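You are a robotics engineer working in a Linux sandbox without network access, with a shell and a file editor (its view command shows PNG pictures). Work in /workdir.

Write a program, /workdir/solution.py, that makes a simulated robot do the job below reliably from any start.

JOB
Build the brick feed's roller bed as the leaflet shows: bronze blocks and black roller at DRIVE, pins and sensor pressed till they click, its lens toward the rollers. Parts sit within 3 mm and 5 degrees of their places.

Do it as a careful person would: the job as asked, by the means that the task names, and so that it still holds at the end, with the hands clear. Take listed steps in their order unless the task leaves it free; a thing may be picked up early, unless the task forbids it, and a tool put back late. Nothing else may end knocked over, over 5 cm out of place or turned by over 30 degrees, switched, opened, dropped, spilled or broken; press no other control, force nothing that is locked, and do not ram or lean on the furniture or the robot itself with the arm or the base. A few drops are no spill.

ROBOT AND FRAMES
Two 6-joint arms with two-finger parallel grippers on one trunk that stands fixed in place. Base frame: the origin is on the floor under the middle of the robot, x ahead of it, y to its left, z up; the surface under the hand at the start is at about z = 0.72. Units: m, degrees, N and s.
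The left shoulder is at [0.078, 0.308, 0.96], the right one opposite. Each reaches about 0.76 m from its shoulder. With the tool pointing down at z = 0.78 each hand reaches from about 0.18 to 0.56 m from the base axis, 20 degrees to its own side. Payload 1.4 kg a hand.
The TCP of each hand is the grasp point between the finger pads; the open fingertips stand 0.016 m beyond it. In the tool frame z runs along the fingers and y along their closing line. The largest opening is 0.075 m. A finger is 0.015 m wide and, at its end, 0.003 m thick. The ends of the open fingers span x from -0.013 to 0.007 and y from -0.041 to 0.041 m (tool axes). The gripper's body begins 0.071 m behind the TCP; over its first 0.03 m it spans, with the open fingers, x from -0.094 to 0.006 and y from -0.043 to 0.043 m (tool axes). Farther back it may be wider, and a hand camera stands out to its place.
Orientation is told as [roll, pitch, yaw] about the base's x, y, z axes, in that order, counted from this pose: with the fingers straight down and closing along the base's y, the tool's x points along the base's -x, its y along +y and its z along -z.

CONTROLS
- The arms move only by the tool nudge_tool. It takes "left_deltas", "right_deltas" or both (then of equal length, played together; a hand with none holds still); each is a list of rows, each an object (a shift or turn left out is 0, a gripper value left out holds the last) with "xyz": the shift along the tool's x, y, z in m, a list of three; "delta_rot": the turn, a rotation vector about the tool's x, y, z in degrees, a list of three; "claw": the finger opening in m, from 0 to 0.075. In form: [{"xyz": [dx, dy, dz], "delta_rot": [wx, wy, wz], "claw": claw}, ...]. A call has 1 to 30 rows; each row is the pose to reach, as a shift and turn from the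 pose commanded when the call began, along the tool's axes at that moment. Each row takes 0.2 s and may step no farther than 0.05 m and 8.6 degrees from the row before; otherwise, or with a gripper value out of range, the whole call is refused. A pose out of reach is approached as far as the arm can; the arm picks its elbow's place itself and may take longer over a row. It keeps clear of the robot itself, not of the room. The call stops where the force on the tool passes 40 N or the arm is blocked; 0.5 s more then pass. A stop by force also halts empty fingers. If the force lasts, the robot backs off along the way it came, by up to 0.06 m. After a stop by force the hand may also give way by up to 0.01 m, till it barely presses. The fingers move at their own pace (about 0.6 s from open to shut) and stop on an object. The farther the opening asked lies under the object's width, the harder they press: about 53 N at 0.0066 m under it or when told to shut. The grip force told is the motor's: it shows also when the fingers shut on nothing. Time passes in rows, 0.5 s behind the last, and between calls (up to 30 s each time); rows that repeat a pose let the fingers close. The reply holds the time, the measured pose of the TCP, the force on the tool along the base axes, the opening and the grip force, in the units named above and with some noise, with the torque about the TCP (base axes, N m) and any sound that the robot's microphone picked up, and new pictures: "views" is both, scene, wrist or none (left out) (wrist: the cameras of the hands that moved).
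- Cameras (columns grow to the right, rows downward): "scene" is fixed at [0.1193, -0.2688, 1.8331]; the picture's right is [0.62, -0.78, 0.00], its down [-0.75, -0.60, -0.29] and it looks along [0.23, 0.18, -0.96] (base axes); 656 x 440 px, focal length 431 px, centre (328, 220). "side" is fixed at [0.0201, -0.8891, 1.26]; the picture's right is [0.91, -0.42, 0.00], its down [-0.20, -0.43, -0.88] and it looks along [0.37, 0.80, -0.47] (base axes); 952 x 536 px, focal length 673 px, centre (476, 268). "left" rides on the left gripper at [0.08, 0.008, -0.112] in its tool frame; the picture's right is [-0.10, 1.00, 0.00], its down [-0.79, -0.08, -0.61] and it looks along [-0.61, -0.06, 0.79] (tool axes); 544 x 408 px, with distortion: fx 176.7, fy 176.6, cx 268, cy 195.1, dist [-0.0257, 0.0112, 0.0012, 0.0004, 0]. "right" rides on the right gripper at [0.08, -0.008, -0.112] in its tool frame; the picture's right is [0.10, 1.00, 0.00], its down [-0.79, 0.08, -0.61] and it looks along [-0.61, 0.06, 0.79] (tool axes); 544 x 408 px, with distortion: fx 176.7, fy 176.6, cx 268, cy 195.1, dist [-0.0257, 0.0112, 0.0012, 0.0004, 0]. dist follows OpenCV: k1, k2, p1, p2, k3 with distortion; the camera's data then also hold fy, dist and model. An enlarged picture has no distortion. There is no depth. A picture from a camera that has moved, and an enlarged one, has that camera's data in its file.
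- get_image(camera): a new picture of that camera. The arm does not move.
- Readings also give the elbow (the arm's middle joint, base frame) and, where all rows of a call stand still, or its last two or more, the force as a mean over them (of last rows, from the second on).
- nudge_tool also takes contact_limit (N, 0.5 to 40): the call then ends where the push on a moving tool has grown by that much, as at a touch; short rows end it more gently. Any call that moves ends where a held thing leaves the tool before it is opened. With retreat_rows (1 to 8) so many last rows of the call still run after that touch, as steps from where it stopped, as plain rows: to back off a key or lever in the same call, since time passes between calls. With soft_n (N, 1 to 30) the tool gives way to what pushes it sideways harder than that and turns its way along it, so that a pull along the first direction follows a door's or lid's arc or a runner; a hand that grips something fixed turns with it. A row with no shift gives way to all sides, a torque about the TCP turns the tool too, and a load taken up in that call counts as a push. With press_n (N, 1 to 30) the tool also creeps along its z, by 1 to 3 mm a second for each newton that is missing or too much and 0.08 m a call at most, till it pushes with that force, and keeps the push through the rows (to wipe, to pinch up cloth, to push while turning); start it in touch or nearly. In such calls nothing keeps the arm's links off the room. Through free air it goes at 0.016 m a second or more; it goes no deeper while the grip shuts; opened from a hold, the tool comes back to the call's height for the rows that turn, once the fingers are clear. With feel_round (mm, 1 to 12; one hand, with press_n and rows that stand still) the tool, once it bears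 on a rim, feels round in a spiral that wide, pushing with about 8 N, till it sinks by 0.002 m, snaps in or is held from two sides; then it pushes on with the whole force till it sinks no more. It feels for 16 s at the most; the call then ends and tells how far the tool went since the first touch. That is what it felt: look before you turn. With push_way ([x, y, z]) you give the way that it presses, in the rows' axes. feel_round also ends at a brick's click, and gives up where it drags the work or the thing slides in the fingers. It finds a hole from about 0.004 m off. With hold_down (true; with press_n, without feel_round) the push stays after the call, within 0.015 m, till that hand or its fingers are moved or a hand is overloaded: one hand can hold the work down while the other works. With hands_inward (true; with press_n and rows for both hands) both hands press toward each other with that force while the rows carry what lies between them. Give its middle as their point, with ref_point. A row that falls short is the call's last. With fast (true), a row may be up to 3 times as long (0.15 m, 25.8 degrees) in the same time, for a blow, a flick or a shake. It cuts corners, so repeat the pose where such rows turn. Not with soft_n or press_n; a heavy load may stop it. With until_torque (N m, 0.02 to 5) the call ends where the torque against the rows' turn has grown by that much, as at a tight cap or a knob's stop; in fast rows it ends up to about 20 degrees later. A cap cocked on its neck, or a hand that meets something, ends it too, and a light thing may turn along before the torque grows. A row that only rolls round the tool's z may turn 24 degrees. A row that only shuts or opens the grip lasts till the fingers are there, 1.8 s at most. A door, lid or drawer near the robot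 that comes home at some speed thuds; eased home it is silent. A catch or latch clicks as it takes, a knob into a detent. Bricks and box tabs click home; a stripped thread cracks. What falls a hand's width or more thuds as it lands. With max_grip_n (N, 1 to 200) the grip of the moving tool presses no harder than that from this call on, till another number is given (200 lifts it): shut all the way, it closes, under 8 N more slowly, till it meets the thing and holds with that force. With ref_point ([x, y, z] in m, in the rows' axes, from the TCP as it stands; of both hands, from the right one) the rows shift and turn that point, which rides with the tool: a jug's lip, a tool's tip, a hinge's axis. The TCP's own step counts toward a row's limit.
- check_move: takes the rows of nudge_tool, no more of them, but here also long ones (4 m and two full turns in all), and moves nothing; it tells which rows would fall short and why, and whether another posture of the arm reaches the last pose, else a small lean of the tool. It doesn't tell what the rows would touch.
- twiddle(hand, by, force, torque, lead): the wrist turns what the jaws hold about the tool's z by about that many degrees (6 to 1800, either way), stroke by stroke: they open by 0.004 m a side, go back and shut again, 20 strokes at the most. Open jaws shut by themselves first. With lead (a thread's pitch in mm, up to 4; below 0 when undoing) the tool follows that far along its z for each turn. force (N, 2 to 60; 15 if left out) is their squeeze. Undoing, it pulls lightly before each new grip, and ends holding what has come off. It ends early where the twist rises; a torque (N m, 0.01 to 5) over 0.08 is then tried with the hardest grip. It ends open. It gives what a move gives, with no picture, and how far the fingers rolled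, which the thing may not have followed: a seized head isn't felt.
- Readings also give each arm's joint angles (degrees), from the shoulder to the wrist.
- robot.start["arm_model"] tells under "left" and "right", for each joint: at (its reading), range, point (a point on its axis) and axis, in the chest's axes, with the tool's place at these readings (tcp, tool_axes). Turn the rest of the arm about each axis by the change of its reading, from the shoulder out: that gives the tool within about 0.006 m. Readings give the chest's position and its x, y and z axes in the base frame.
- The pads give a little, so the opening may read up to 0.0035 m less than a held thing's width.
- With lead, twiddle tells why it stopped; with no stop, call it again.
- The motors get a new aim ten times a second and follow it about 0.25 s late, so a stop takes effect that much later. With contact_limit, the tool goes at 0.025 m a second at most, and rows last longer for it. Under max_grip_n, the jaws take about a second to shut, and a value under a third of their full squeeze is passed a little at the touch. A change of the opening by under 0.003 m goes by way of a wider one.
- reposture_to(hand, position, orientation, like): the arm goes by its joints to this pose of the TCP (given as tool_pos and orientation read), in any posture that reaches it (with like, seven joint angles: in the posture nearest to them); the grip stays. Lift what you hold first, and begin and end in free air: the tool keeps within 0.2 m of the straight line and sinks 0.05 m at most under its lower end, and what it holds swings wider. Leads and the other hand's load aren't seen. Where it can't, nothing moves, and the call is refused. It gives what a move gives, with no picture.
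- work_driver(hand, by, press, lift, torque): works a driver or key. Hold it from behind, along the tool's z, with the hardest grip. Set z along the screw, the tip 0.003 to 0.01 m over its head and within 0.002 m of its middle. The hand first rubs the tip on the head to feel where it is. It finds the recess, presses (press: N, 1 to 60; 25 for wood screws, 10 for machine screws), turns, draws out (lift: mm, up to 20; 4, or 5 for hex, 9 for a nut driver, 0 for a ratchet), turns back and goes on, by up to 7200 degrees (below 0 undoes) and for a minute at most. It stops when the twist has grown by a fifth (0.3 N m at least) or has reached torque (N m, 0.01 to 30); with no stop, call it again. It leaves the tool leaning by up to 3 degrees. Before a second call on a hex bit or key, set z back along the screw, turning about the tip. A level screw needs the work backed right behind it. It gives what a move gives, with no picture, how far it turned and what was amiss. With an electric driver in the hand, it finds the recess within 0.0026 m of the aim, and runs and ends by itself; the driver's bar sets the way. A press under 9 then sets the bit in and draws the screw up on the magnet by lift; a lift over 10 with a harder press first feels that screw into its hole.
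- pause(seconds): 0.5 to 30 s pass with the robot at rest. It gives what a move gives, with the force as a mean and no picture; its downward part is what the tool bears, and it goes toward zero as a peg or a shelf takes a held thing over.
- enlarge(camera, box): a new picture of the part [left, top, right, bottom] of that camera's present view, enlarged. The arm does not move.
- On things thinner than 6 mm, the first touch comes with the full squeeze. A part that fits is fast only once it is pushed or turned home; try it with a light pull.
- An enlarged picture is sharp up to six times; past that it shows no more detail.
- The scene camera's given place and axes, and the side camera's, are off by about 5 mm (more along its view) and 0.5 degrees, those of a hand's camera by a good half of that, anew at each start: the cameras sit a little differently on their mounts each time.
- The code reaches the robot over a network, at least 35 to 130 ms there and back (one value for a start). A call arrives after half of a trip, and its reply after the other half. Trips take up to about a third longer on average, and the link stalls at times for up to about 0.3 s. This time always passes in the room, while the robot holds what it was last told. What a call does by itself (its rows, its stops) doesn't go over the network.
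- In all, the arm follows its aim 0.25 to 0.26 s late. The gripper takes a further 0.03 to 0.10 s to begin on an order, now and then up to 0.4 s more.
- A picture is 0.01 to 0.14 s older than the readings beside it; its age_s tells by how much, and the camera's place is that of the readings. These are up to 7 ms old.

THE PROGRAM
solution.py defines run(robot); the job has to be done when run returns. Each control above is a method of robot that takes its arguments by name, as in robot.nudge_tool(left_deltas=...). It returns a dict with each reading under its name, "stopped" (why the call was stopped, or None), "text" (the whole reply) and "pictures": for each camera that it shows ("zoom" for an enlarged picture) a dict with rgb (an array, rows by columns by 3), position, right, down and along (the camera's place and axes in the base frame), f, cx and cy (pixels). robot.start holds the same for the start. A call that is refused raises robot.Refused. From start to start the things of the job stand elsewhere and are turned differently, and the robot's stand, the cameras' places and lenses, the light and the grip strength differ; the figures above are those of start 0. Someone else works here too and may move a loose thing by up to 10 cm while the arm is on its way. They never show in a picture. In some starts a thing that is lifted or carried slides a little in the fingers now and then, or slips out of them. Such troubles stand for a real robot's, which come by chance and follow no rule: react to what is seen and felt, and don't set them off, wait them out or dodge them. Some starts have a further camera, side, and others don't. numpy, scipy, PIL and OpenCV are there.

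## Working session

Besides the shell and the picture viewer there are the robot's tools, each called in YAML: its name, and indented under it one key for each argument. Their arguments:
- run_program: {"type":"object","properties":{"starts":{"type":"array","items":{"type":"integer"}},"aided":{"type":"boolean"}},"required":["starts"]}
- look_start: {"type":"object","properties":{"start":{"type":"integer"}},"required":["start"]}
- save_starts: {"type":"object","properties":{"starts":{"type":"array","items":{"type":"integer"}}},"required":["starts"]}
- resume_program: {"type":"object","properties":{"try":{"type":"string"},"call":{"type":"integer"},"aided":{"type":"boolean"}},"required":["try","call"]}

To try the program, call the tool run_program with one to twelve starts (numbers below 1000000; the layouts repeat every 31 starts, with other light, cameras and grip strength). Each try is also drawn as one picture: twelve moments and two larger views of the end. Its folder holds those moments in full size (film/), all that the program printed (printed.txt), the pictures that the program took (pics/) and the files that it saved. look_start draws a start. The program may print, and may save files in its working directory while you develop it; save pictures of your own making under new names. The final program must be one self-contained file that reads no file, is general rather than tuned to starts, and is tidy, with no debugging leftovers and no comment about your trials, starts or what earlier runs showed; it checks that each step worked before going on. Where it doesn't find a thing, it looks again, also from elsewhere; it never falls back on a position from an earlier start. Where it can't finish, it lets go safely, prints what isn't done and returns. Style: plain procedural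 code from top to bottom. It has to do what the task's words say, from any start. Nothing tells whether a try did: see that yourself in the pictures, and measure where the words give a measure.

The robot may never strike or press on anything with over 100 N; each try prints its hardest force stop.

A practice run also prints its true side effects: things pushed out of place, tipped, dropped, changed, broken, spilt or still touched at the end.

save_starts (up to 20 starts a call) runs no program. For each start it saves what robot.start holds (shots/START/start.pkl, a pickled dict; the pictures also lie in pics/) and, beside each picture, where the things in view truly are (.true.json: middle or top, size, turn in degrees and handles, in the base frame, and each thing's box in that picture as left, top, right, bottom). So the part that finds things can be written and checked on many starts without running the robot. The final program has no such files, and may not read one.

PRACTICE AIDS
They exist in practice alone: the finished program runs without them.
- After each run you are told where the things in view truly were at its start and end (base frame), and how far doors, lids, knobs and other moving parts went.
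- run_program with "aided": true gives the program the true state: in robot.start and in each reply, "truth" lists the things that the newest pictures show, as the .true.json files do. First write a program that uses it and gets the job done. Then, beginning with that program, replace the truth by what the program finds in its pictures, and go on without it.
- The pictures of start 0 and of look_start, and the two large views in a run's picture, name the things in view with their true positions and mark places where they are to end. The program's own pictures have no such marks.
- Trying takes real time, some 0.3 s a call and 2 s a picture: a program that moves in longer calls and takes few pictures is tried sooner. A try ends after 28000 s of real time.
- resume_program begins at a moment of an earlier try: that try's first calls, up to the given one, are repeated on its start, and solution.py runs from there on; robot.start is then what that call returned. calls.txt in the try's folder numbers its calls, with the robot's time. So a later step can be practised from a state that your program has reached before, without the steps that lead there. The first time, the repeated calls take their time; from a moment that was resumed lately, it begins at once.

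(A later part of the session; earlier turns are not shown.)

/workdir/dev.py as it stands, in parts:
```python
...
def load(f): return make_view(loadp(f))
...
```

```bash
cd /workdir; cat src/geo.py src/arm.py src/things.py
```

```text
import contextlib
import functools
import itertools

import cv2
import numpy as np
from scipy.spatial import ConvexHull
from scipy.spatial.transform import Rotation

MM = 0.001
DEG = np.pi / 180
EX, EY, EZ = np.eye(3)


# ------------------------------------------------------------------ poses

def pose(position=(0, 0, 0), axes=np.eye(3)):
    T = np.eye(4)
    T[:3, :3], T[:3, 3] = axes, position
    return T


def turn(axis, degrees):
    return pose(axes=Rotation.from_rotvec(np.asarray(axis, float) * degrees * DEG).as_matrix())


def shift(x=0.0, y=0.0, z=0.0):
    """A shift given in millimetres."""
    return pose(np.array([x, y, z], float) * MM)


def turned(T, axis, degrees):
    """The pose T, turned on the spot round an axis of the base."""
    return pose(T[:3, 3]) @ turn(axis, degrees) @ pose(axes=T[:3, :3])


def inverse(T):
    return pose(-T[:3, :3].T @ T[:3, 3], T[:3, :3].T)


def carry(T, points):
    return np.asarray(points) @ T[:3, :3].T + T[:3, 3]


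def twist_pose(twist):
    return pose(twist[:3], Rotation.from_rotvec(twist[3:]).as_matrix())


def pose_twist(T):
    return np.r_[T[:3, 3], Rotation.from_matrix(T[:3, :3]).as_rotvec()]


def unit(v):
    return v / (np.linalg.norm(v, axis=-1, keepdims=True) + 1e-12)


# ------------------------------------------------------------------ shapes (in millimetres)

def box(x, y, z):
    return np.array(list(itertools.product(x, y, z)), float)


def rod(profile, axis=2, at=(0, 0, 0), sides=24):
    """A turned piece from (place along the axis, radius) pairs."""
    a = np.arange(sides) * 2 * np.pi / sides
    points = np.vstack([np.c_[r * np.cos(a), r * np.sin(a), np.full(sides, h)] for h, r in profile])
    return np.roll(points, axis + 1, axis=1) + at


def ring(x, y, z, radius, sides=12):
    a = np.arange(sides + 1) * 2 * np.pi / sides
    return np.c_[x + radius * np.cos(a), y + radius * np.sin(a), np.full(sides + 1, z)]


def depth_in(shape, points):
    """Distance of points from each convex piece of a shape; below zero inside."""
    return np.maximum.reduceat(points @ shape["planes"][:, :3].T + shape["planes"][:, 3], shape["first"], axis=1)


def make_shape(pieces, lines=(), step=2.0, edges=True):
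    """Convex pieces and drawn lines, with sample points along every edge that can show."""
    planes, first, rows = [], [], []
    for piece in pieces:
        hull = ConvexHull(piece * MM)
        first.append(sum(map(len, planes)))
        planes.append(hull.equations[np.unique(np.round(hull.equations, 5), axis=0, return_index=True)[1]])
        for face, others in enumerate(hull.neighbors if edges else ()):
            for corner, other in enumerate(others):
                n1, n2 = hull.equations[face, :3], hull.equations[other, :3]
                if other > face and n1 @ n2 < 0.9999:
                    rows.append((*hull.points[np.delete(hull.simplices[face], corner)], n1, n2, False))
    for line in lines:
        rows += [(a * MM, b * MM, EZ, EZ, True) for a, b in zip(line[:-1], line[1:])]
    shape = {"planes": np.vstack(planes), "first": np.array(first), "pieces": [p * MM for p in pieces]}
    corners = np.vstack(shape["pieces"])
    shape["middle"] = (corners.min(0) + corners.max(0)) / 2
    shape["radius"] = np.linalg.norm(corners - shape["middle"], axis=1).max()
    if not edges:
        return shape
    samples = []
    for a, b, n1, n2, drawn in rows:
        count = max(1, int(np.linalg.norm(b - a) / (step * MM)))
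        samples += [np.r_[a + (b - a) * (k + 0.5) / count, unit(b - a), n1, n2, drawn] for k in range(count)]
    s = np.array(samples)
    points, tangent, n1, n2, drawn = s[:, :3], s[:, 3:6], s[:, 6:9], s[:, 9:12], s[:, 12] > 0
    rounded = (n1 * n2).sum(1) > np.cos(33 * DEG)
    across = np.cross(tangent, n1)
    filled = sum(depth_in(shape, points + 0.2 * MM * (np.cos(a) * n1 + np.sin(a) * across)).min(1) < 0
                 for a in (np.arange(16) + 0.31) * np.pi / 8)
    keep = drawn | np.where(rounded, filled <= 8, (filled != 8) & (filled < 15))
    shape.update(points=points[keep], tangent=tangent[keep], n1=n1[keep], n2=n2[keep], rounded=(rounded & ~drawn)[keep])
    return shape


def joined(things, origin):
    """One shape, told at the pose origin, from several (shape, pose) things."""
    placed = [(shape, inverse(origin) @ T) for shape, T in things]
    whole = make_shape([carry(T, piece) / MM for shape, T in placed for piece in shape["pieces"]], edges=False)
    whole.update({key: np.vstack([shape[key] @ T[:3, :3].T for shape, T in placed]) for key in ("tangent", "n1", "n2")})
    return dict(whole, points=np.vstack([carry(T, shape["points"]) for shape, T in placed]), rounded=np.hstack([shape["rounded"] for shape, _ in placed]))


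def hidden(eye, points, things):
    """Which points one of the (shape, pose) things hides from the eye."""
    out = np.zeros(len(points), bool)
    for shape, T in things:
        back = inverse(T)
        e, p = carry(back, eye), carry(back, points)
        way = unit(e - p)
        to_middle = shape["middle"] - p
        near = np.flatnonzero(~out & (np.linalg.norm(np.cross(to_middle, way), axis=1) < shape["radius"]))
        if not len(near):
            continue
        normal, offset = shape["planes"][:, :3], shape["planes"][:, 3] + 0.05 * MM
        gap, rate = (p[near] + 0.4 * MM * way[near]) @ normal.T + offset, (e - p[near]) @ normal.T
        t = -gap / np.where(np.abs(rate) < 1e-12, 1e-12, rate)
        enter = np.maximum.reduceat(np.where(rate < 0, t, 0), shape["first"], axis=1)
        leave = np.minimum.reduceat(np.where(rate >= 0, t, 1), shape["first"], axis=1)
        out[near] = (np.maximum(enter, 0) < np.minimum(leave, 1)).any(1)
    return out


# ------------------------------------------------------------------ the arms' geometry (joint angles in degrees)

SIDE = {"left": 1, "right": -1}
DOWN = np.diag([-1.0, 1.0, -1.0])
LOWEST = np.array([-100, -60, 14, -86, 8, -114])
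HIGHEST = np.array([100, 110, 165, 86, 172, 114])
UPPER_ARM, FOREARM = 0.264, np.hypot(0.245, 0.06)


def chain(hand, q):
    """The tool's pose, the Jacobian per degree and the weight's torque on each joint."""
    s = SIDE[hand]
    points = np.c_[[0.06, 0.08, 0.08, 0.325, 0.325, 0.325], np.full(6, 0.3 * s), [0.92, 0.96, 1.224, 1.284, 1.21, 1.17]]
    axes = np.array([-s * EZ, EY, EY, EY, s * EX, s * EZ])
    T = np.eye(4)
    for k, angle in enumerate(q - np.array([0, 0, 90, 90, 90, 0])):
        step = pose(points[k]) @ turn(axes[k], angle) @ pose(-points[k])
        points[k], axes[k], T = carry(T, points[k]), T[:3, :3] @ axes[k], T @ step
    T = T @ pose((0.281, 0.3 * s, 1.0437), DOWN)
    masses = [(1, points[1:3].mean(0), 1.2), (2, points[2:4].mean(0), 1.0), (3, points[4], 0.45), (5, carry(T, (-0.04, 0, -0.1)), 0.9)]
    weight = [sum(np.cross(c - points[j], -9.8 * m * EZ) @ axes[j] for k, c, m in masses if k >= j) for j in range(6)]
    return T, np.vstack([np.cross(axes, T[:3, 3] - points).T, axes.T]) * DEG, np.array(weight)


def joints_for(hand, T):
    """The joint angles for one or many tool poses, and how much longer the arm could stretch."""
    s = SIDE[hand]
    x, z = T[..., :3, 0], T[..., :3, 2]
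    w = T[..., :3, 3] - 0.1663 * z - 0.044 * x - (0.06, 0.3 * s, 0.96)
    swing = np.arctan2(w[..., 1], w[..., 0])
    out = np.stack([np.cos(swing), np.sin(swing), 0 * swing], -1)
    aside = np.arcsin(np.clip(np.cross(out, z)[..., 2], -1, 1))
    pitch = np.arctan2((z * out).sum(-1), z[..., 2]) % (2 * np.pi)
    r, h = (w * out).sum(-1) - 0.02 - 0.074 * np.sin(pitch), w[..., 2] - 0.074 * np.cos(pitch)
    span = np.hypot(r, h)
    bend = np.arccos(np.clip((span ** 2 - UPPER_ARM ** 2 - FOREARM ** 2) / (2 * UPPER_ARM * FOREARM), -1, 1))
    shoulder = np.arctan2(r, h) - np.arctan2(FOREARM * np.sin(bend), UPPER_ARM + FOREARM * np.cos(bend))
    elbow = bend + np.arctan2(0.06, 0.245)
    x0 = np.cos(pitch)[..., None] * out - np.sin(pitch)[..., None] * EZ
    roll = np.arctan2((x * np.cross(z, x0)).sum(-1), (x * x0).sum(-1))
    q = np.stack([-s * swing, shoulder, elbow, pitch - shoulder - elbow, np.pi / 2 + s * aside, -s * roll], -1)
    return q / DEG, UPPER_ARM + FOREARM - span


def read_pose(reading, hand):
    return pose(reading[hand + "_tool_pos"], Rotation.from_euler("xyz", reading[hand + "_orientation"], degrees=True).as_matrix() @ DOWN)


def read_joints(reading, hand):
    """The joint readings, with their rounding evened out by the finer reading of the tool's place."""
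    q = np.delete(reading[hand + "_joint angles"], 2)
    T, J, _ = chain(hand, q)
    J = J[:3] / MM
    return q + J.T @ np.linalg.solve(J @ J.T + 4 * np.eye(3), (reading[hand + "_tool_pos"] - T[:3, 3]) / MM)


# ------------------------------------------------------------------ the frame and the parts

BENCH = 0.72
WALL_TOP = 56.0


def frame_shape():
    pieces = [box((-81.6, 81.6), (-134.5, 134.5), (0, 6.2)), box((86, 118), (-15.8, 15.8), (0, 49.9)), box((89, 115.3), (-13.45, 13.45), (49.9, 59.8))]
    holes = []
    for x in (-70, 70):
        wall = (x - 5.95, x + 5.95)
        pieces.append(box(wall, (-134.5, 134.5), (6.2, 29.9)))
        for a, b in ((-134.5, -102.3), (-77.7, -42.3), (-17.7, 17.7), (42.3, 77.7), (102.3, 134.5)):
            pieces.append(np.vstack([box(wall, (a, b), (29.9, WALL_TOP - 1.95)),
                                     box(wall, (a + 1.35 * (a > -134), b - 1.35 * (b < 134)), (WALL_TOP,))]))
        for side in (-1, 1):
            holes.append(ring(x, 121.9 * side, WALL_TOP, 3.5))
            pieces.append(rod([(WALL_TOP, 2.95), (61, 2.95), (63.3, 1.3)], at=(x, 60 * side, 0), sides=12))
    return make_shape(pieces, holes)


def block_shape():
    pieces = [box((-4.28, 4.28), (-9.17, 9.17), (-12.75, -0.35))]
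    for side in (-1, 1):
        for end, across in ((12, (-6.42, 6.42)), (15, (6.42, 9.17)), (15, (-9.17, -6.42))):
            pieces.append(np.vstack([box((4.28 * side, end * side), across, (-12.75, 9.75)), box((6.15 * side, end * side), across, (12.75,))]))
    return make_shape(pieces, step=1.0)


def roller_shape(pulley):
    pieces = [rod([(-56, 17.2), (-55, 18), (55, 18), (56, 17.2)], 0, sides=36)]
    for side in (-1, 1):
        pieces += [rod([(56 * side, 16), (59.5 * side, 16)], 0), rod([(59.5 * side, 4), (82.5 * side, 4)], 0, sides=16)]
    return make_shape(pieces + [rod([(83, 14), (95, 14)], 0)] * pulley)


FRAME = frame_shape()
BLOCK = block_shape()
BAR = make_shape([box((-134.8, 134.8), (-8.05, 8.05), (-4.9, 4.9))], [ring(x, 0, z, 3.4) for x in (-121.9, -60, 60, 121.9) for z in (-4.9, 4.9)])
PIN = make_shape([rod([(-8.3, 7.85), (5.1, 7.85), (8.3, 6.65)]), rod([(-8.3, 2.85), (-24.2, 2.85), (-28, 1.5)], sides=12)], step=1.0)
SENSOR = make_shape([box((-9.75, 9.75), (-9.85, 9.85), (-20.6, 20.6)), rod([(9.75, 6), (12.75, 6)], 0, (0, 0, 9.5))], step=1.0)
HOLDER = make_shape([box((-84.5, 84.5), (-11.5, 11.5), (-11, 11))])
PLATFORM = make_shape([box((-100, 175), (-445, 445), (795, 865))], edges=False)

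UPRIGHT, OVER = np.eye(4), turn(EX, 180)
ON_FACE, ON_END = turn(EX, 90), turn(EY, 90)
BLOCK_RESTS = [UPRIGHT, OVER, ON_FACE, ON_END]
SENSOR_RESTS = [UPRIGHT, ON_FACE, inverse(ON_FACE), inverse(ON_END), OVER, turn(EY, 83)]

# For each kind: its shape, the colours of its pieces, the ways it can rest, how many there are, its half width, how high
# its wooden stand holds it (mm) and what share of its outline is too faint to show.
KINDS = {
    "holder": dict(shape=HOLDER, colours=["wood"], rests=[UPRIGHT], count=1, half=11),
    "drive roller": dict(shape=roller_shape(1), colours=["black", "black", "steel", "black", "steel", "bronze"], rests=[UPRIGHT], count=1, half=18, stand=2),
    "steel roller": dict(shape=roller_shape(0), colours=["steel"] * 5, rests=[UPRIGHT], count=3, half=18, stand=2, faint=0.13),
    "bar": dict(shape=BAR, colours=["yellow"], rests=[UPRIGHT], count=2, half=8, stand=8),
    "sensor": dict(shape=SENSOR, colours=["grey", "red"], rests=SENSOR_RESTS, count=1, half=10),
    "pin": dict(shape=PIN, colours=["red", "steel"], rests=[turn(EY, a) for a in (90, 0, 180, 25, 50, 115)], count=4, half=8),
    "bronze block": dict(shape=BLOCK, colours=["bronze"] * 7, rests=BLOCK_RESTS, count=2, half=9),
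    "nylon block": dict(shape=BLOCK, colours=["white"] * 7, rests=BLOCK_RESTS, count=6, half=9),
}


# How a kind can be held: the closing axis, the width there, and spots (place, how far the fingertips reach past it, cost).
BLOCK_SPOTS = [((0, 0, 9), 6, 0.05), ((0, 0, 6), 6, 0), ((0, 0, -6), 6, 0.1), ((0, 0, 0), 3, 0.15), ((0, 0, 3), -3, 1.0)]
HOLDS = {
    "block": [(EX, 30, BLOCK_SPOTS), (EY, 18.5, BLOCK_SPOTS)],
    "roller": [(EY, 36, [((0, 0, 0), 9, 0), ((18, 0, 0), 9, 0.3), ((-18, 0, 0), 9, 0.3)])],
    "bar": [(EY, 16, [((x, 0, 0), depth, abs(x) / 150 + (4 - depth) / 20) for x in (0, 20, -20, 60, -60) for depth in (4, 1.5, -1)]
             + [((x, 0, 0), 4, 1.6) for x in (105, -105)])],
    "pin": [(EY, 16, [((0, 0, 0), 5.5, 0), ((0, 0, 0), 3, 0.1), ((0, 0, 3), 3.5, 0.15), ((0, 0, 0), 0.5, 0.7)]),
            (EY, 6, [((0, 0, -18), 4, 0.8)]), (EZ, 36, [((0, 0, -10), 5, 0.8), ((0, 0, -10), 3, 1.0)])],
    "sensor": [(EY, 20, [((0, 0, 9), 7, 0), ((0, 0, 13), 6, 0.1), ((0, 0, 0), 5, 0.15), ((0, 0, -10), 6, 0.1)]),
               (EX, 20, [((0, 0, -10), 6, 0.2), ((0, 0, -14), 5, 0.3)]), (EX, 23, [((1.5, 0, 9.5), 6, 0.6)])],
}


def family(name):
    return name.split()[-1]


def corners_of(shape, T):
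    return carry(T, np.vstack(shape["pieces"]))


def resting(shape, T, level):
    """The pose T, raised or lowered until the shape stands on the level."""
    return pose(EZ * (level - corners_of(shape, T)[:, 2].min())) @ T


def solids(things):
    return [(thing["shape"], thing["T"]) for thing in things]


def of_kind(things, name):
    return [thing for thing in things if thing["kind"] == name]


def near_any(T, things, millimetres):
    return any(np.linalg.norm(thing["T"][:3, 3] - T[:3, 3]) < millimetres * MM for thing in things)


def without(things, one):
    return [thing for thing in things if thing is not one]
```

```bash
cd /workdir; cat src/see.py src/survey.py
```

```text
# ------------------------------------------------------------------ pictures

def camera_pose(picture):
    u, _, vt = np.linalg.svd(np.c_[picture["right"], picture["down"], picture["along"]])
    return pose(picture["position"], u @ vt)


def make_view(picture, T=None):
    """A picture with the pose T that its camera is believed to have."""
    return {"rgb": picture["rgb"], "T": camera_pose(picture) if T is None else T, "dist": picture.get("dist"),
            "f": np.array([picture["f"], picture.get("fy", picture["f"])]),
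            "c": np.array([picture["cx"], picture["cy"]]) - 0.5, "memo": {}}


def project(view, points):
    q = carry(inverse(view["T"]), points)
    xy = q[..., :2] / np.maximum(q[..., 2:], 1e-3)
    if view["dist"] is not None:
        k1, k2, p1, p2 = view["dist"][:4]
        x, y = np.moveaxis(np.clip(xy, -3, 3), -1, 0)
        r2 = x * x + y * y
        radial = 1 + k1 * r2 + k2 * r2 * r2
        xy = np.stack([x * radial + 2 * p1 * x * y + p2 * (r2 + 2 * x * x),
                       y * radial + p1 * (r2 + 2 * y * y) + 2 * p2 * x * y], -1)
    return xy * view["f"] + view["c"]


def on_level(view, pixels, z):
    """Where the rays through pixels of an undistorted view meet the level z."""
    xy = (np.asarray(pixels, float) - view["c"]) / view["f"]
    rays = np.concatenate([xy, np.ones_like(xy[..., :1])], -1) @ view["T"][:3, :3].T
    return view["T"][:3, 3] + rays * (z - view["T"][2, 3]) / rays[..., 2:]


def in_view(view, uv, margin=3):
    h, w = view["rgb"].shape[:2]
    return (uv[..., 0] > margin) & (uv[..., 0] < w - 1 - margin) & (uv[..., 1] > margin) & (uv[..., 1] < h - 1 - margin)


def sample(image, uv):
    uv = uv.astype(np.float32)
    return cv2.remap(image, uv[..., 0], uv[..., 1], cv2.INTER_LINEAR, borderMode=cv2.BORDER_REPLICATE)


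def tones(view):
    """The picture on a scale where dark and bright edges weigh alike."""
    if "tones" not in view["memo"]:
        view["memo"]["tones"] = 100 * np.log(cv2.GaussianBlur(view["rgb"].astype(np.float32), (0, 0), 0.7) + 60)
    return view["memo"]["tones"]


def edge_distances(view):
    """For each of 12 directions, how far each pixel is from an edge that runs that way."""
    if "edges" not in view["memo"]:
        image = tones(view)
        gx, gy = cv2.Sobel(image, cv2.CV_32F, 1, 0) / 8, cv2.Sobel(image, cv2.CV_32F, 0, 1) / 8
        angle = 0.5 * np.arctan2(2 * (gx * gy).mean(2), (gx * gx - gy * gy).mean(2))
        size = np.sqrt((gx * gx + gy * gy).mean(2))
        floor = max(1.2, 2.6 * np.median(size))
        thin = cv2.Canny((50 * size * np.cos(angle)).astype(np.int16), (50 * size * np.sin(angle)).astype(np.int16),
                         50 * floor, 75 * floor, L2gradient=True) > 0
        maps = [cv2.distanceTransform((~(thin & (np.abs(np.sin(angle - k * np.pi / 12)) < 0.29))).astype(np.uint8),
                                      cv2.DIST_L2, 3) for k in range(12)]
        view["memo"]["edges"] = np.minimum(np.array(maps), 100)
        view["memo"]["floor"] = floor
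    return view["memo"]["edges"]


def outline(view, shape, T, others, most=600):
    """The visible edge points of a shape at T: their indices, pixels, picture normals and pixel motion per twist."""
    eye = view["T"][:3, 3]
    to_eye = carry(inverse(T), eye) - shape["points"]
    show = ~shape["rounded"] | ((to_eye * shape["n1"]).sum(1) * (to_eye * shape["n2"]).sum(1) < 0)
    show &= np.abs((unit(to_eye) * shape["tangent"]).sum(1)) < 0.97
    world = carry(T, shape["points"])
    show &= in_view(view, project(view, world)) & ((world - eye) @ view["T"][:3, 2] > 0.02)
    index = np.flatnonzero(show)
    if len(index) > 3 * most:
        index = np.sort(np.random.default_rng(0).choice(index, 3 * most, replace=False))
    index = index[~hidden(eye, world[index], [(shape, T)] + list(others))]
    index = index[np.linspace(0, len(index) - 1, min(most, len(index))).astype(int)]
    local, world = shape["points"][index], world[index]
    uv = project(view, world)
    slope = np.stack([(project(view, world + 1e-4 * axis) - uv) / 1e-4 for axis in T[:3, :3].T], -1)
    along = unit(np.einsum("nij,nj->ni", slope, shape["tangent"][index]))
    return {"index": index, "uv": uv, "normal": np.c_[-along[:, 1], along[:, 0]], "local": local,
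            "motion": np.concatenate([slope, np.cross(local[:, None, :], slope)], 2)}


def edge_offsets(view, line, reach):
    """Offsets and strengths of the edges found along each normal of an outline."""
    edge_distances(view)
    steps = np.arange(-reach - 1, reach + 1.1, 0.5)
    normal = line["normal"]
    grid = line["uv"][:, None, :] + steps[None, :, None] * normal[:, None, :]
    along = np.c_[normal[:, 1], -normal[:, 0]][:, None, :]
    profile = sum(sample(tones(view), grid + k * along) for k in (-1.0, 0.0, 1.0)) / 3
    size = np.sqrt(((profile[:, 2:] - profile[:, :-2]) ** 2).mean(2))
    a, b, c = size[:, :-2], size[:, 1:-1], size[:, 2:]
    peak = (b >= a) & (b > c) & (b > view["memo"]["floor"])
    offset = steps[2:-2] + 0.25 * (a - c) / np.minimum(a - 2 * b + c, -1e-6) * peak
    return offset, peak * b / (b + 4)


def search_pose(view, shape, T, spread, others, rng, count=1500):
    """A coarse search round T, among twists of covariance spread, for the pose whose edges lie on the picture's."""
    maps = edge_distances(view)
    line = outline(view, shape, T, others, 260)
    if len(line["uv"]) < 12:
        return T
    root = np.linalg.cholesky(spread + 1e-14 * np.eye(6))
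    way = np.round(np.arctan2(line["normal"][:, 1], line["normal"][:, 0]) / (np.pi / 12)).astype(int) % 12
    reach = np.einsum("nij,jk->nik", line["motion"], root)
    size = np.sqrt((reach ** 2).sum((1, 2)).mean())
    h, w = maps.shape[1:]
    tries = rng.normal(size=(count, 6)) * 1.2
    tries[0] = 0
    metric = np.einsum("nij,nik->jk", reach, reach) / len(reach)
    values, axes = np.linalg.eigh(metric)
    width = max(size / 3, 1.5)
    while True:
        twists = tries @ root.T
        moved = line["local"] @ Rotation.from_rotvec(twists[:, 3:]).as_matrix().transpose(0, 2, 1) + twists[:, None, :3]
        uv = np.round(project(view, carry(T, moved))).astype(int)
        gap = maps[way, np.clip(uv[..., 1], 0, h - 1), np.clip(uv[..., 0], 0, w - 1)]
        score = (in_view(view, uv, 0) / (1 + (gap / width) ** 2)).mean(1) - 0.003 * (tries ** 2).sum(1)
        order = np.argsort(-score)
        if width <= 1.5:
            return T @ twist_pose(twists[order[0]])
        best = tries[order[:count // 25]]
        width = max(width * 0.7, 1.49)
        jitter = rng.normal(size=(count, 6)) * np.minimum(0.45, 0.8 * width / np.sqrt(np.maximum(values, 1e-9))) @ axes.T
        jitter[:len(best)] = 0
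        tries = np.tile(best, (25, 1)) + jitter


def refine_pose(views, shape, T, centre, spread, others, widths=(2.5, 1.5, 1.0, 0.7)):
    """Pulls the edges of a shape onto those of the views. Gives the pose, its covariance and the share of edges met."""
    prior = np.linalg.inv(spread + 1e-14 * np.eye(6))
    share, cover = 0.0, spread
    for width in widths:
        lines = [(view, outline(view, shape, T, others)) for view in views]
        lines = [(view, line) for view, line in lines if len(line["uv"]) > 5]
        if not lines:
            return T, spread, 0.0
        J = np.vstack([np.einsum("ni,nij->nj", line["normal"], line["motion"]) for _, line in lines])
        offset, strength = map(np.vstack, zip(*[edge_offsets(view, line, int(3 * width) + 1) for view, line in lines]))
        back, step = pose_twist(inverse(T) @ centre), np.zeros(6)
        for _ in range(6):
            weight = strength * np.exp(-0.5 * ((offset - (J @ step)[:, None]) / width) ** 2)
            total = weight.sum(1)
            aim = (weight * offset).sum(1) / (total + 1e-9)
            trust = total / (total + 0.15) / width ** 2 * min(0.5, 40 / len(J) ** 0.85)
            cover = np.linalg.inv(J.T @ (J * trust[:, None]) + prior)
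            step = cover @ (J.T @ (trust * aim) + prior @ back)
        T = T @ twist_pose(step)
        share = float((total > 0.15).mean())
    return T, cover, share


def locate(view, shape, T, spread, others=(), rounds=2):
    """The pose of a shape that is expected at T, as the best of a few searches."""
    found = [refine_pose([view], shape, T, T, spread, others)]
    for seed in range(rounds):
        start = search_pose(view, shape, T, spread, others, np.random.default_rng(seed))
        found.append(refine_pose([view], shape, start, T, spread, others))
    prior = np.linalg.inv(spread + 1e-14 * np.eye(6))
    away = [pose_twist(inverse(T) @ f[0]) for f in found]
    return found[int(np.argmax([f[2] - 0.002 * a @ prior @ a for f, a in zip(found, away)]))]


def spread_of(mm, degrees):
    return np.diag(np.r_[np.broadcast_to(mm, 3) * MM, np.broadcast_to(degrees, 3) * DEG] ** 2)


def spread_in(spread, source, target):
    """A covariance of twists at the pose source, told at the pose target."""
    T = inverse(target) @ source
    R = T[:3, :3]
    A = np.block([[R, np.cross(T[:3, 3], R.T).T], [np.zeros((3, 3)), R]])
    return A @ spread @ A.T


def stitch(tiles):
    """One view from enlarged pictures of a camera that stood still."""
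    views = [make_view(tile) for tile in tiles]
    T, f = views[0]["T"], views[0]["f"]
    maps = [np.diag([*f, 1]) @ T[:3, :3].T @ v["T"][:3, :3] @ np.linalg.inv([[v["f"][0], 0, v["c"][0]], [0, v["f"][1], v["c"][1]], [0, 0, 1]])
            for v in views]
    h, w = views[0]["rgb"].shape[:2]
    corners = np.vstack([cv2.perspectiveTransform(np.float64([[(0, 0), (w - 1, h - 1)]]), H)[0] for H in maps])
    low = corners.min(0)
    size = tuple(np.ceil(corners.max(0) - low).astype(int))
    inside = np.pad(np.ones((h - 4, w - 4), np.float32), 2)
    rgb, weight = np.zeros((*size[::-1], 3), np.uint8), np.zeros(size[::-1], np.float32)
    for v, H in zip(views, maps):
        H = np.array([[1, 0, -low[0]], [0, 1, -low[1]], [0, 0, 1]]) @ H
        share = cv2.warpPerspective(inside, H, size)
        rgb = cv2.blendLinear(rgb, cv2.warpPerspective(v["rgb"], H, size, flags=cv2.INTER_CUBIC), weight, share)
        weight += share
    return {"rgb": rgb, "T": T, "f": f, "c": -low, "dist": None, "memo": {}}


# ------------------------------------------------------------------ finding things in a view

AREA = box((100, 980), (-640, 480), (1000 * BENCH,)) * MM
WORLD = {"things": [], "built": [], "bench colour": {}, "shunned": [], "mirages": [], "snapped": False}


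def silhouette(view, things, grow=0):
    mask = np.zeros(view["rgb"].shape[:2], np.uint8)
    for shape, T in things:
        for piece in shape["pieces"]:
            points = carry(T, piece)
            if ((points - view["T"][:3, 3]) @ view["T"][:3, 2]).min() > 0.01:
                cv2.fillConvexPoly(mask, cv2.convexHull(np.round(16 * project(view, points)).astype(np.int32)), 1, shift=4)
    return grown(mask, grow)


def disc(radius):
    return cv2.getStructuringElement(cv2.MORPH_ELLIPSE, (2 * int(round(radius)) + 1,) * 2)


def grown(mask, radius):
    return cv2.dilate(mask.astype(np.uint8), disc(radius)) > 0


def pixels_per_mm(view, point):
    return view["f"][0] * MM / max((point - view["T"][:3, 3]) @ view["T"][:3, 2], 0.05)


def bench_scale(view):
    return pixels_per_mm(view, on_level(view, np.array(view["rgb"].shape[1::-1]) / 2, BENCH))


def over_bench(view):
    """The pixels that look at the work area."""
    h, w = view["rgb"].shape[:2]
    spots, eye = on_level(view, 4 * np.indices((w // 4, h // 4)).T + 2, BENCH), view["T"][:3, 3]
    inside = ((spots[..., :2] > AREA.min(0)[:2]) & (spots[..., :2] < (WORLD["wall"], AREA[:, 1].max()))).all(2) & ((spots - eye) @ view["T"][:3, 2] > 0)
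    inside[inside] = ~hidden(eye, spots[inside], [(PLATFORM, np.eye(4))])
    return cv2.resize(inside.astype(np.uint8), (w, h), interpolation=cv2.INTER_NEAREST) > 0


def crop(view, shape, T, margin):
    """The part of a view round a shape, with a margin in millimetres."""
    uv, border = project(view, corners_of(shape, T)), margin * pixels_per_mm(view, T[:3, 3]) + 8
    h, w = view["rgb"].shape[:2]
    (x0, y0), (x1, y1) = np.clip(uv.min(0) - border, 0, (w - 16, h - 16)).astype(int), np.clip(uv.max(0) + border, 16, (w, h)).astype(int)
    return dict(view, rgb=view["rgb"][y0:max(y1, y0 + 16), x0:max(x1, x0 + 16)], c=view["c"] - (x0, y0), memo={})


def smooth_patches(view):
    """Labels of the patches that no edge crosses; 0 marks the edges."""
    slope = 0
    for channel in cv2.split(view["rgb"]):
        image = cv2.GaussianBlur(tones({"rgb": channel, "memo": {}}), (0, 0), 1.0)
        slope = np.maximum(slope, cv2.magnitude(cv2.Sobel(image, cv2.CV_32F, 1, 0), cv2.Sobel(image, cv2.CV_32F, 0, 1)) / 8)
    edges = (slope > max(0.8, 3 * np.median(slope[slope > 0]))).astype(np.uint8)
    return cv2.connectedComponents(1 - cv2.morphologyEx(edges, cv2.MORPH_CLOSE, disc(2)), connectivity=4)[1]


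def colour_masks(view, camera):
    """Which pixels have which colour, judged against the green of the bench. Glare counts as bench."""
    if "masks" not in view["memo"]:
        patches = smooth_patches(view)
        u, light, v = (np.log(cv2.GaussianBlur(channel.astype(np.float32), (0, 0), 0.8) + 8) for channel in cv2.split(view["rgb"]))
        u, v, light = u - light, v - light, (u + light + v) / 3
        if camera not in WORLD["bench colour"]:
            green = (u < -0.03) & (v < -0.03) & (light > 3)
            WORLD["bench colour"][camera] = np.median(u[green]), np.median(v[green])
        u, v = u - WORLD["bench colour"][camera][0], v - WORLD["bench colour"][camera][1]
        green = (np.abs(u) < 0.065) & (v > -0.14) & (v < 0.08)
        sizes = np.bincount(patches.ravel())
        greenness = np.bincount(patches[green], minlength=len(sizes)) / np.maximum(sizes, 1)
        share, total = (cv2.GaussianBlur(a[::8, ::8].astype(np.float32), (0, 0), 10) for a in (green, green * light))
        light -= cv2.resize((total + 1e-4 * np.median(light)) / (share + 1e-4), light.shape[::-1])
        bench = green | (patches > 0) & (greenness > 0.15)[patches] & (u < 0.25) & ((light > (-0.15 if camera == "scene" else 0.6)) | (u < 0.1))
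        plain = ~bench & (u > 0) & (u < 0.25) & (v > -0.06) & (v < 0.27)
        view["memo"]["masks"] = {
            "bench": bench, "steel": plain, "frame": plain & (v > 0.1) & (light > -0.3), "black": plain & (light < -0.15),
            "grey": plain & (u > 0.11) & (v > 0.08) | (light < -0.6) & (u < 0.25) & (v > -0.06),
            "white": plain & (u > 0.1) & ((v < 0.095) & (light > -0.5) | (view["rgb"].min(2) > 215)),
            "wood": (u > 0.23) & (u < 0.55) & (v < 0.01) & (v > -0.36), "red": (u > 0.4) & (v > -0.1),
            "yellow": (u > 0.18) & (u < 0.42) & (v < -0.38), "bronze": (u > 0.22) & (u < 0.75) & (v < -0.3), "cloth": (u > 0.62) & (v < -0.3)}
    return view["memo"]["masks"]


def find_frame(view, masks):
    """The frame's pose as the view tells it, or None."""
    cells = np.stack(np.meshgrid(np.arange(0.25, 0.85, 0.005), np.arange(-0.5, 0.45, 0.005), [BENCH + 0.03], indexing="ij"), -1)[:, :, 0]
    grey = sample(masks["frame"].astype(np.float32), project(view, cells))
    x, y = np.mgrid[-40:41, -40:41] * 5.0
    tries = []
    for yaw in range(-90, 90, 6):
        a, b = np.abs(x * np.cos(yaw * DEG) + y * np.sin(yaw * DEG)), np.abs(y * np.cos(yaw * DEG) - x * np.sin(yaw * DEG))
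        fit = cv2.filter2D(grey, -1, 2.0 * ((a < 78) & (b < 135)) - ((a < 100) & (b < 157)), borderType=cv2.BORDER_CONSTANT)
        tries.append((fit.max(), yaw, cells.reshape(-1, 3)[fit.argmax()]))
    _, yaw, middle = max(tries, key=lambda t: t[0])
    T = pose((*middle[:2], BENCH)) @ turn(EZ, yaw)
    view = crop(view, FRAME, T, 70)
    found = [locate(view, FRAME, T @ turn(EZ, flip), spread_of(7, (0.5, 0.5, 3)), rounds=4) for flip in (0, 180)]
    T, _, share = max(found, key=lambda f: f[2])
    return T if share > 0.6 else None


def find_wall(view, masks):
    """How far ahead of the robot the bench ends."""
    spots = np.stack(np.meshgrid(np.arange(0.6, 1.0, 0.002), np.arange(-0.6, 0.48, 0.02), [BENCH]), -1)[:, :, 0]
    uv = project(view, spots)
    return np.percentile((spots[..., 0] * sample(masks["bench"].astype(np.uint8), uv) * in_view(view, uv)).max(1), 88) - 4 * MM


def stencil(view, kind, T, window, scale):
    """For each colour of a kind, where it shows in a scaled window of the view."""
    low, size = window
    names = sorted(set(kind["colours"]))
    labels = np.zeros(size[::-1], np.uint8)
    pieces = [carry(T, piece) for piece in kind["shape"]["pieces"]]
    for k in np.argsort([-np.linalg.norm(piece.mean(0) - view["T"][:3, 3]) for piece in pieces]):
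        hull = cv2.convexHull(np.round(16 * ((project(view, pieces[k]) - low) * scale - 0.5)).astype(np.int32))
        cv2.fillConvexPoly(labels, hull, names.index(kind["colours"][k]) + 1, shift=4)
    return {name: (labels == k + 1).astype(np.float32) for k, name in enumerate(names)}


def match_rests(view, votes, kind, seed):
    """For each way of resting, the pose near the pixel seed whose outline covers most of the right colours."""
    shape = kind["shape"]
    middle = on_level(view, seed, BENCH + kind["half"] * MM)
    reach = (shape["radius"] + np.linalg.norm(shape["middle"])) / MM
    per_mm = pixels_per_mm(view, middle)
    step = max(0.8, reach / 50)
    scale, half, play = 1 / (step * per_mm), int(1.3 * reach / step), int(0.75 * reach / step)
    to_window = np.array([[scale, 0, half + play - 0.5 - scale * seed[0]], [0, scale, half + play - 0.5 - scale * seed[1]]])
    gain = {name: cv2.warpAffine(votes[name], to_window, (2 * (half + play),) * 2).astype(np.float32) - 1 for name in kind["colours"]}
    best = []
    for rest in kind["rests"]:
        tries = []
        for yaw in np.arange(0, 360 if len(set(kind["colours"])) > 1 or shape is BLOCK else 180, min(10.0, 300 / reach)):
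            T = resting(shape, pose(middle) @ turn(EZ, yaw) @ rest, BENCH + 0.7 * kind.get("stand", 0) * MM)
            T[:3, 3] = on_level(view, seed, T[2, 3])
            drawn = stencil(view, kind, T, (seed - half / scale, (2 * half,) * 2), scale)
            fit = sum(cv2.matchTemplate(gain[name], drawn[name], cv2.TM_CCORR) * (1 + 3 * (name != kind["colours"][0]) * (name != "steel"))
                      for name in drawn)
            T[:3, 3] = on_level(view, seed + (np.array(cv2.minMaxLoc(fit)[3]) - play) / scale, T[2, 3])
            tries.append((fit.max(), fit.max() / sum(d.sum() for d in drawn.values()), T))
        best.append(max(tries, key=lambda t: t[0]))
    return [(gained / max(b[0] for b in best), filled, T) for gained, filled, T in best if filled > 0.25]


def sinking(shape, T, others):
    """How many millimetres deep points all over a shape are in the bench or in other things."""
    points = carry(T, shape["pieces"][0] if shape is PIN else shape["points"][::1 + len(shape["points"]) // 500])
    near = [(other, at) for other, at in others if np.linalg.norm(carry(at, other["middle"]) - T[:3, 3]) < other["radius"] + shape["radius"] + 0.02]
    return -np.min([points[:, 2] - BENCH + 1.5 * MM] + [depth_in(other, carry(inverse(at), points)).min(1) for other, at in near], 0) / MM


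def set_down(view, shape, T, others):
    """Slides a pose along the line of sight until the shape lies on something; None if nothing would hold it."""
    way = view["T"][:3, 3] - T[:3, 3]

    def sunk(lift):
        return sinking(shape, pose(way / way[2] * lift * MM) @ T, others).max() > 2

    lift = next((lift for lift in range(0, 90, 1 + (shape["radius"] > 0.05)) if not sunk(lift)), 0)
    return pose(way / way[2] * (lift + 2 * (lift > 0)) * MM) @ T if sunk(lift - 12) else None


def leanings(view, shape, T):
    """The poses of a long part that show on the same line of the picture as T, and the covariance that spans them."""
    normal = unit(np.cross(T[:3, 0], view["T"][:3, 3] - T[:3, 3]))
    spread = ray_spread(view, T, 2, 10, 2, 2) + spread_in(np.outer(*[np.r_[0, 0, 0, normal * 10 * DEG]] * 2), pose(T[:3, 3]), T)
    poses = [turned(T, normal, tilt) for tilt in (12, -12, 24, -24, 40, -40)]
    for P in poses:
        P[:] = P @ turn(EX, -np.arctan2(P[2, 1], P[2, 2]) / DEG)
        P[:3, 3] = on_level(view, project(view, T[:3, 3]), resting(shape, P, BENCH)[2, 3])
    return poses, spread


def ray_spread(view, T, aside, along, tilt, yaw):
    """The covariance of a pose that is less sure along the line of sight (millimetres and degrees)."""
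    way = np.r_[unit(view["T"][:3, 3] - T[:3, 3]), 0, 0, 0] * along * MM
    return spread_in(spread_of((aside, aside, 0.5), (tilt, tilt, yaw)) + np.outer(way, way), pose(T[:3, 3]), T)


def fit_at(view, votes, name, seed, others):
    """The thing of a kind that best explains the view near the pixel seed, or None."""
    kind, fits = KINDS[name], []
    shape, reach = kind["shape"], kind["shape"]["radius"] / MM
    for gained, filled, T in match_rests(view, votes, kind, seed):
        askew = np.abs(T[2, :3]).max() < 0.99
        usual = 0.06 * (T[2, 2] > 0.9) * (shape is not PIN) - 0.04 * askew
        T = set_down(view, shape, T, others) if gained > 0.7 else None
        if T is None:
            continue
        near = crop(view, shape, T, 25)
        spread = ray_spread(view, T, max(1.5, reach / 30), 1 + 0.4 * kind.get("stand", 0) + 2 * askew, 1 + 7 * askew, min(6, 200 / reach))
        ways = [(*locate(near, shape, T, spread, others, 1 + (reach > 60))[::2], 0)]
        aloft = int(T[2, 3] > BENCH + 0.028)
        if "stand" in kind and filled > 0.35 and (ways[0][1] < 0.7 or aloft):
            poses, doubt = leanings(view, shape, T)
            poses = [P for P in [T] + [set_down(view, shape, P, others) for P in poses] if P is not None and P[2, 3] < T[2, 3] + 0.03]
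            ways = ways[aloft:] + [(*locate(near, shape, P, spread / 2 + doubt / 4, others)[::2], doubt) for P in poses]
        for T, share, doubt in ways:
            fits.append((share + 0.5 * gained + usual - 0.12 * np.any(doubt), {"kind": name, "shape": shape, "T": T, "doubt": doubt, "sure": share + kind.get("faint", 0) + 0.5 * min(filled, 0.8)}))
    return max(fits, key=lambda f: f[0])[1] if fits else None


def find_kind(view, votes, name, count, others, least):
    """Up to count things of a kind, the surest first. For each colour the pixels vote 2 if they have it, 0 if not and 1 if they can't tell."""
    kind, found = KINDS[name], []
    per_mm = bench_scale(view)
    size = int(1.3 * kind["half"] * per_mm) | 1
    length = int(max(size, kind["shape"]["radius"] / MM * per_mm)) | 1
    colour = (votes[kind["colours"][0]] == 2).astype(np.float32)
    dense = cv2.blur(colour, (size, size))
    merit = (dense > 0.5) * (2 + 3 * dense + 2 * cv2.blur(colour, (length, length)) - 6 * cv2.blur(colour, (4 * length, 4 * length)))
    for _ in range(count + 20):
        _, top, _, seed = cv2.minMaxLoc(merit)
        if top <= 0 or sum(thing["sure"] > 1.15 for thing in found) >= count:
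            break
        cv2.circle(merit, seed, max(size, length // 3), 0, -1)
        thing = fit_at(view, votes, name, np.array(seed, float), others + solids(found))
        if thing and thing["sure"] > least:
            found.append(thing)
            covered = silhouette(view, solids([thing]), per_mm)
            merit[covered] = 0
            for vote in votes.values():
                vote[covered] = 0
    return sorted(found, key=lambda thing: -thing["sure"])[:count]


def large_areas(view, masks, blind):
    """The pixels of the leaflets and of cloth."""
    per_mm = bench_scale(view) / 2
    areas, inside = [], over_bench(view)
    for mask, least, sides in ((masks["white"] & inside, 30, 4), (masks["cloth"], 15, 8)):
        small = cv2.morphologyEx((mask & ~blind)[::2, ::2].astype(np.uint8), cv2.MORPH_CLOSE, disc(2 * per_mm))
        cv2.drawContours(small, cv2.findContours(small, cv2.RETR_EXTERNAL, cv2.CHAIN_APPROX_SIMPLE)[0], -1, 1, -1)
        whole = np.zeros_like(small)
        for contour in cv2.findContours(cv2.morphologyEx(small, cv2.MORPH_OPEN, disc(least * per_mm)), cv2.RETR_EXTERNAL, cv2.CHAIN_APPROX_SIMPLE)[0]:
            hull = cv2.convexHull(contour)
            simple = [cv2.approxPolyN(hull, n) for n in range(sides, min(len(hull), 9))]
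            cv2.fillConvexPoly(whole, next((p for p in simple if cv2.contourArea(p) < 1.03 * cv2.contourArea(hull)), hull), 1)
        areas.append(cv2.resize(cv2.dilate(whole, disc(1)), mask.shape[::-1], interpolation=cv2.INTER_NEAREST) > 0)
    return areas


def taken_pixels(view, things, colour):
    """Where known parts show something that could be taken for a colour."""
    like = {"red": ["red"], "yellow": ["yellow", "bronze"], "bronze": ["yellow", "bronze"]}.get(colour)
    return silhouette(view, [({"pieces": [piece for piece, own in zip(thing["shape"]["pieces"], KINDS[thing["kind"]]["colours"]) if not like or own in like]}, thing["T"])
                             for thing in things if thing["kind"] not in ("frame", "holder")], 2)


def find_things(view, camera, wanted, known, blind):
    """The wanted things {kind: count} in a view, apart from the known ones, from mirages and from the blind pixels."""
    masks = colour_masks(view, camera)
    paper, cloth = large_areas(view, masks, blind)
    free = over_bench(view) & ~(blind | paper | cloth)
    on_frame = silhouette(view, solids(of_kind(known, "frame") if camera != "scene" else []), 2)
    found = []
    for bleed, (name, count) in itertools.product((0, 6), wanted.items()):
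        count -= sum(thing["kind"] == name for thing in found)
        if count > 0:
            real, votes = free & ~silhouette(view, solids(of_kind(WORLD["mirages"], name)), 2), {}
            for key in set(KINDS[name]["colours"]):
                taken = taken_pixels(view, known + found, key)
                shows = masks[key] & real & ~taken & ~(on_frame & (key in ("steel", "black", "grey") and not bleed))
                shows |= grown(shows, bleed * bench_scale(view)) & real & ~taken & ~masks["bench"]
                votes[key] = 2 * shows.astype(np.uint8) + (taken & masks[key] | (taken | blind) & (bleed > 0))
            found += find_kind(view, votes, name, count, solids(known + found), 1.0 if bleed else 0.78)
    return found
```

```bash
cd /workdir; for s in 8 11; do echo == $s; grep -n -E "RAKE|stroke|rake at|raked|set down|in hand|TAKE| q |MISHAP" runs/021_start$s/log.txt | awk '/RAKE/{p=1} p{print}' | head -32 | cut -c1-170; done
```

```text
== 8
7:23 RAKE 16.92
13:33 TAKE left 16.93 lean 45.00 cant 3.28 open 28.50 q [ 41.   40.  118.3 -14.9 119.   30.1]
18:40 in hand [ 0.2 -0.2 -0.3 -1.4 -0.1 -0.2]
19:40 stroke 15.80
22:43 in hand [ 0.  -0.5 -0.9 -0.   0.2 -0. ]
23:43 stroke 15.66
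24:43 q [  6.7  62.2  45.3  47.9  80.8 -22.3]
25:48 rake at [ -1.7   2.5 -12. ] [-0.6 -0.3 -0.1]
26:49 rake at [-16.4   1.9 -20. ] [ 1.6 -0.4 -0.8]
28:53 raked to [737.8 156.5 732.5  -0.2  -0.8  62.7]
30:55 in hand [-3.4 -0.7  9.7  0.1 -8.6 -0.2]
31:57 set down [-6.5  1.3 -8.3  0.6  1.4 -0.5]
36:77 SHOVE left 1.17 lean 0.81 step [-21.5  37.2   0. ] down 0 q [ 37.4  36.9 114.8  27.1  89.3  67. ]
45:103 SHOVE right 0.49 lean 0.81 step [-43.   0.   0.] down 0 q [  19.3   38.7  111.9   29.4   90.  -100.7]
58:137 SHOVE right 0.42 lean 10.03 step [-11.1  41.5   0. ] down 0 q [ 13.8  32.3 125.6  23.3  79.4   3.4]
== 11
267:290 RAKE 20.25
269:292 TAKE left 20.25 lean 35.15 cant 0.50 open 25.90 q [ 25.2  37.9 116.2  -9.5 107.4  20.5]
274:299 in hand [-0.3 -0.2  0.4  0.5 -0.  -0. ]
275:299 stroke 19.29
278:302 in hand [-0.4 -0.  -0.3  0.2  0.  -0. ]
279:302 stroke 19.29
280:302 q [10.8 63.  50.3 38.2 94.8  6.2]
281:307 rake at [-3.8 -1.2 -9.6] [ 1.6 -0.3  1.1]
282:308 rake at [-17.6   3.3 -22.8] [ 1.8  0.  -1.7]
284:312 raked to [748.7 197.2 732.1   0.1  -0.4  37.1]
286:313 in hand [ 0.5 -0.2  9.5 -3.6 -7.7 -0.1]
287:313 stroke 17.09
288:313 q [10.6 64.1 46.7 48.9 93.4  6.8]
289:319 rake at [ -4.8  -0.9 -13. ] [ 0.  -1.1  0.9]
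290:320 rake at [-13.5   3.6 -18. ] [ 3.5 -0.4 -1.7]
292:324 raked to [726.1 197.2 731.5   0.2  -0.   39.5]
294:326 in hand [-1.4 -0.6 10.   0.4 -9.2 -0. ]
295:328 set down [-5.5  1.2 -6.1  0.2  1.  -0.2]
301:351 TAKE left 2.74 lean 55.26 cant 0.44 open 52.40 q [  2.6  84.4  32.9   9.3  62.6 -26. ]
306:361 in hand [ 0.6 -1.3  1.   0.1  0.1  0.2]
309:364 in hand [-0.2 -0.   0.4  0.5  0.   0. ]
310:366 set down [-0.5 -0.  -1.  -0.   0.1 -0.1]
315:374 TAKE right 0.51 lean 36.11 cant 0.40 open 46.40 q [ 46.1  47.9  94.9   9.1  67.6 -41.2]
321:381 in hand [-0.1  0.2  0.9 -0.4  0.1 -0.1]
322:381 PUT right 0.40 [ 70.  -90.   61.8   4.7  -4.7 -89.9] q [ 18.4  54.7  73.2   9.9 104.8  12.5]
326:386 in hand [-0.1 -0.7 -0.6 -0.   0.1  0.1]
334:392 in hand [-0.2  0.   0.3 -0.  -0.1 -0.1]
```

```bash
cd /workdir; grep -n -E "RAKE|stroke|rake at|raked|set down|in hand|TAKE| q |MISHAP|SHOVE|shove|before|after|see" runs/021_start1/log.txt | cut -c1-190 | tail -42; ls runs/021_start1 | tr '\n' ' '
```

```text
13:36 TAKE left 28.32 lean 55.06 cant -2.55 open 28.50 q [ 16.   40.5 138.6 -53.4 100.9  10. ]
14:38   see bar 0.97 [ 0.7 -1.7 -0.4  3.  -0.2 -0. ]
17:43   see bar 1.00 [ 0.5  0.2  1.3 -0.1 -0.4  0. ]
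18:43 in hand [ 0.5  0.2  1.3 -0.1 -0.4  0. ]
19:43 stroke 28.35
20:45   see block 0.84 [-2.6  3.5 -0.   0.8 -0.4  0.4]
21:46   see bar 1.00 [-0.3 -0.   0.5 -0.3  0.1 -0. ]
22:46 in hand [-0.3 -0.   0.5 -0.3  0.1 -0. ]
23:46 stroke 28.17
24:46 q [ 4.9 55.  66.6 23.7 91.8  1.9]
25:51 rake at [ 1.6 -0.6  1.9] [ 0.  -0.2  1.5]
26:52 rake at [ 3.  -0.7 -0.1] [ 3.6 -1.1 -0.7]
27:56   see block 0.87 [ -1.3   5.7   0.1   0.1   0.1 -11.4]
28:56 raked to [701.8 250.3 733.2  -0.4  -0.7  89.3]
29:58   see bar 0.88 [ 0.4 -0.5 -1.8 -1.1 -0.2 -0.1]
30:58 in hand [ 0.4 -0.5 -1.8 -1.1 -0.2 -0.1]
31:60 set down [ 0.6 -0.7  0.  -0.2 -0.1 -0.3]
35:83 before bronze block [317.5 263.8 732.3   0.2   0.4  47.1]
36:83 SHOVE left 0.85 lean 0.81 step [ -0. -43.   0.] down 0 q [ -2.4  31.  127.4  21.2  88.7  10.7]
37:85   see block 0.90 [-3.5 -1.1  0.   0.6 -0.1  0.1]
38:87   see block 0.90 [-0.3 -0.7  0.7  0.1 -0.  -0.1]
39:90 shove from [ 0.3  0.5 -0.1] [-0.1 -0.3  0.7]
40:91 shove to [  0.8 -45.1   0.3] [-0.4 -0.1  0.3]
41:112 after bronze block [316.2 233.  732.5   0.2   0.5  15.3]
44:112 before pin [422.4  -2.7 727.5  50.9  78.9 -51.2]
45:112 SHOVE left 5.84 lean 10.03 step [-21.5  37.2   0. ] down 0 q [ 46.   63.   64.3  45.4  95.8 -46.4]
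46:115   see pin 0.93 [ 1.9 -0.2  5.2  1.2 -0.2  0.3]
47:117   see pin 0.93 [ 0.3  0.2 -0.4  0.5 -0.4 -0.1]
48:124 shove from [ 7.  -2.1 43. ] [-8.6  4.7 27.5]
49:125 shove to [ 4.7  1.5 44.5] [-5.1 -1.9 23.3]
50:147 after pin [422.4  -2.7 727.5  51.   78.9 -51.2]
53:147 before sensor [ 284.3 -143.   740.1   -0.2    1.    31.3]
54:147 SHOVE right 1.27 lean 10.03 step [-37.2 -21.5   0. ] down 0 q [ 38.7  34.2 119.8  31.9  82.  -81.7]
55:149   see frame 0.78 [ 6.   6.8  8.3  1.8 -1.3 -2.7]
56:151   see frame 0.94 [ 1.5 -1.4  2.   0.1 -0.1 -0.2]
57:153   see frame 0.46 [-4.6  2.7 -2.3  0.   0.4  0.4]
58:155   see frame 0.92 [-0.5  1.1  0.5  0.3  0.1 -0.2]
59:157   see sensor 0.85 [-1.3  2.8 -0.6  0.5 -1.1 -0. ]
61:159   see sensor 0.83 [-0.2  0.9 -0.1 -0.1 -0.2  0.3]
63:162 shove from [-0.5 -0.5 -0.3] [-0.8 -0.5  0.3]
64:163 shove to [-43.1 -24.8  -0.4] [ 1.6  0.5 -1.3]
65:185 after sensor [ 245.2 -164.5  740.    -0.3    1.1   29.8]
calls.txt film film.png log.txt o0003_1_tips.jpg o0007_2_tips.jpg o0028_3_frame.jpg o0030_4_frame.jpg o0032_5_frame.jpg o0034_6_frame.jpg o0036_7_bar.jpg o0038_8_bar.jpg o0043_9_bar.jpg o0045_0_block.jpg o0046_1_bar.jpg o0056_2_block.jpg o0058_3_bar.jpg o0085_4_block.jpg o0087_5_block.jpg o0115_6_pin.jpg o0117_7_pin.jpg o0149_8_frame.jpg o0151_9_frame.jpg o0153_0_frame.jpg o0155_1_frame.jpg o0157_2_sensor.jpg o0159_3_sensor.jpg pics printed.txt raw.pkl solution.py state112.z state147.z state185.z state83.z 
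```

```bash
cd /workdir; python -c "
import pickle,numpy as np
R=pickle.load(open('runs/021_start1/raw.pkl','rb'))[0]
for c,n,k,r,a in R:
    if 113<=c<=127: print(c,n,r['left_tool_pos'],r['left_width'],r['left_grip_force'],r['left_force'])
"
```

```text
113 nudge_tool [0.4485, 0.0154, 0.8293] 0.0306 0.1 [-3.5, 2.6, -0.2]
114 nudge_tool [0.434, -0.0165, 0.7961] 0.0306 0.1 [0.2, 0.0, 0.1]
116 nudge_tool [0.4339, -0.0166, 0.7904] 0.0302 0.0 [-1.8, -0.8, 8.5]
118 nudge_tool [0.4428, -0.0168, 0.7913] 0.0041 54.0 [-4.3, 1.2, 12.4]
119 nudge_tool [0.4419, -0.0172, 0.7904] 0.0034 53.9 [-5.7, 2.3, 15.6]
120 nudge_tool [0.4415, -0.0173, 0.7896] 0.0031 54.1 [-4.4, 1.2, 21.0]
121 nudge_tool [0.4416, -0.0172, 0.7895] 0.0031 54.4 [-5.5, 2.1, 21.9]
122 nudge_tool [0.4416, -0.0174, 0.7895] 0.003 54.6 [-6.8, 2.9, 20.8]
123 nudge_tool [0.4416, -0.0172, 0.7895] 0.0032 53.7 [-7.0, 3.6, 22.0]
124 nudge_tool [0.4414, -0.0175, 0.7886] 0.0032 53.7 [-8.6, 4.7, 27.5]
125 nudge_tool [0.4391, -0.0141, 0.7895] 0.0011 53.9 [-5.1, -1.9, 23.3]
126 nudge_tool [0.4418, -0.0236, 0.8008] 0.0 39.3 [-1.8, 2.0, 0.3]
127 nudge_tool [0.4412, -0.0229, 0.7991] 0.0448 0.1 [0.3, -0.1, 0.5]
```

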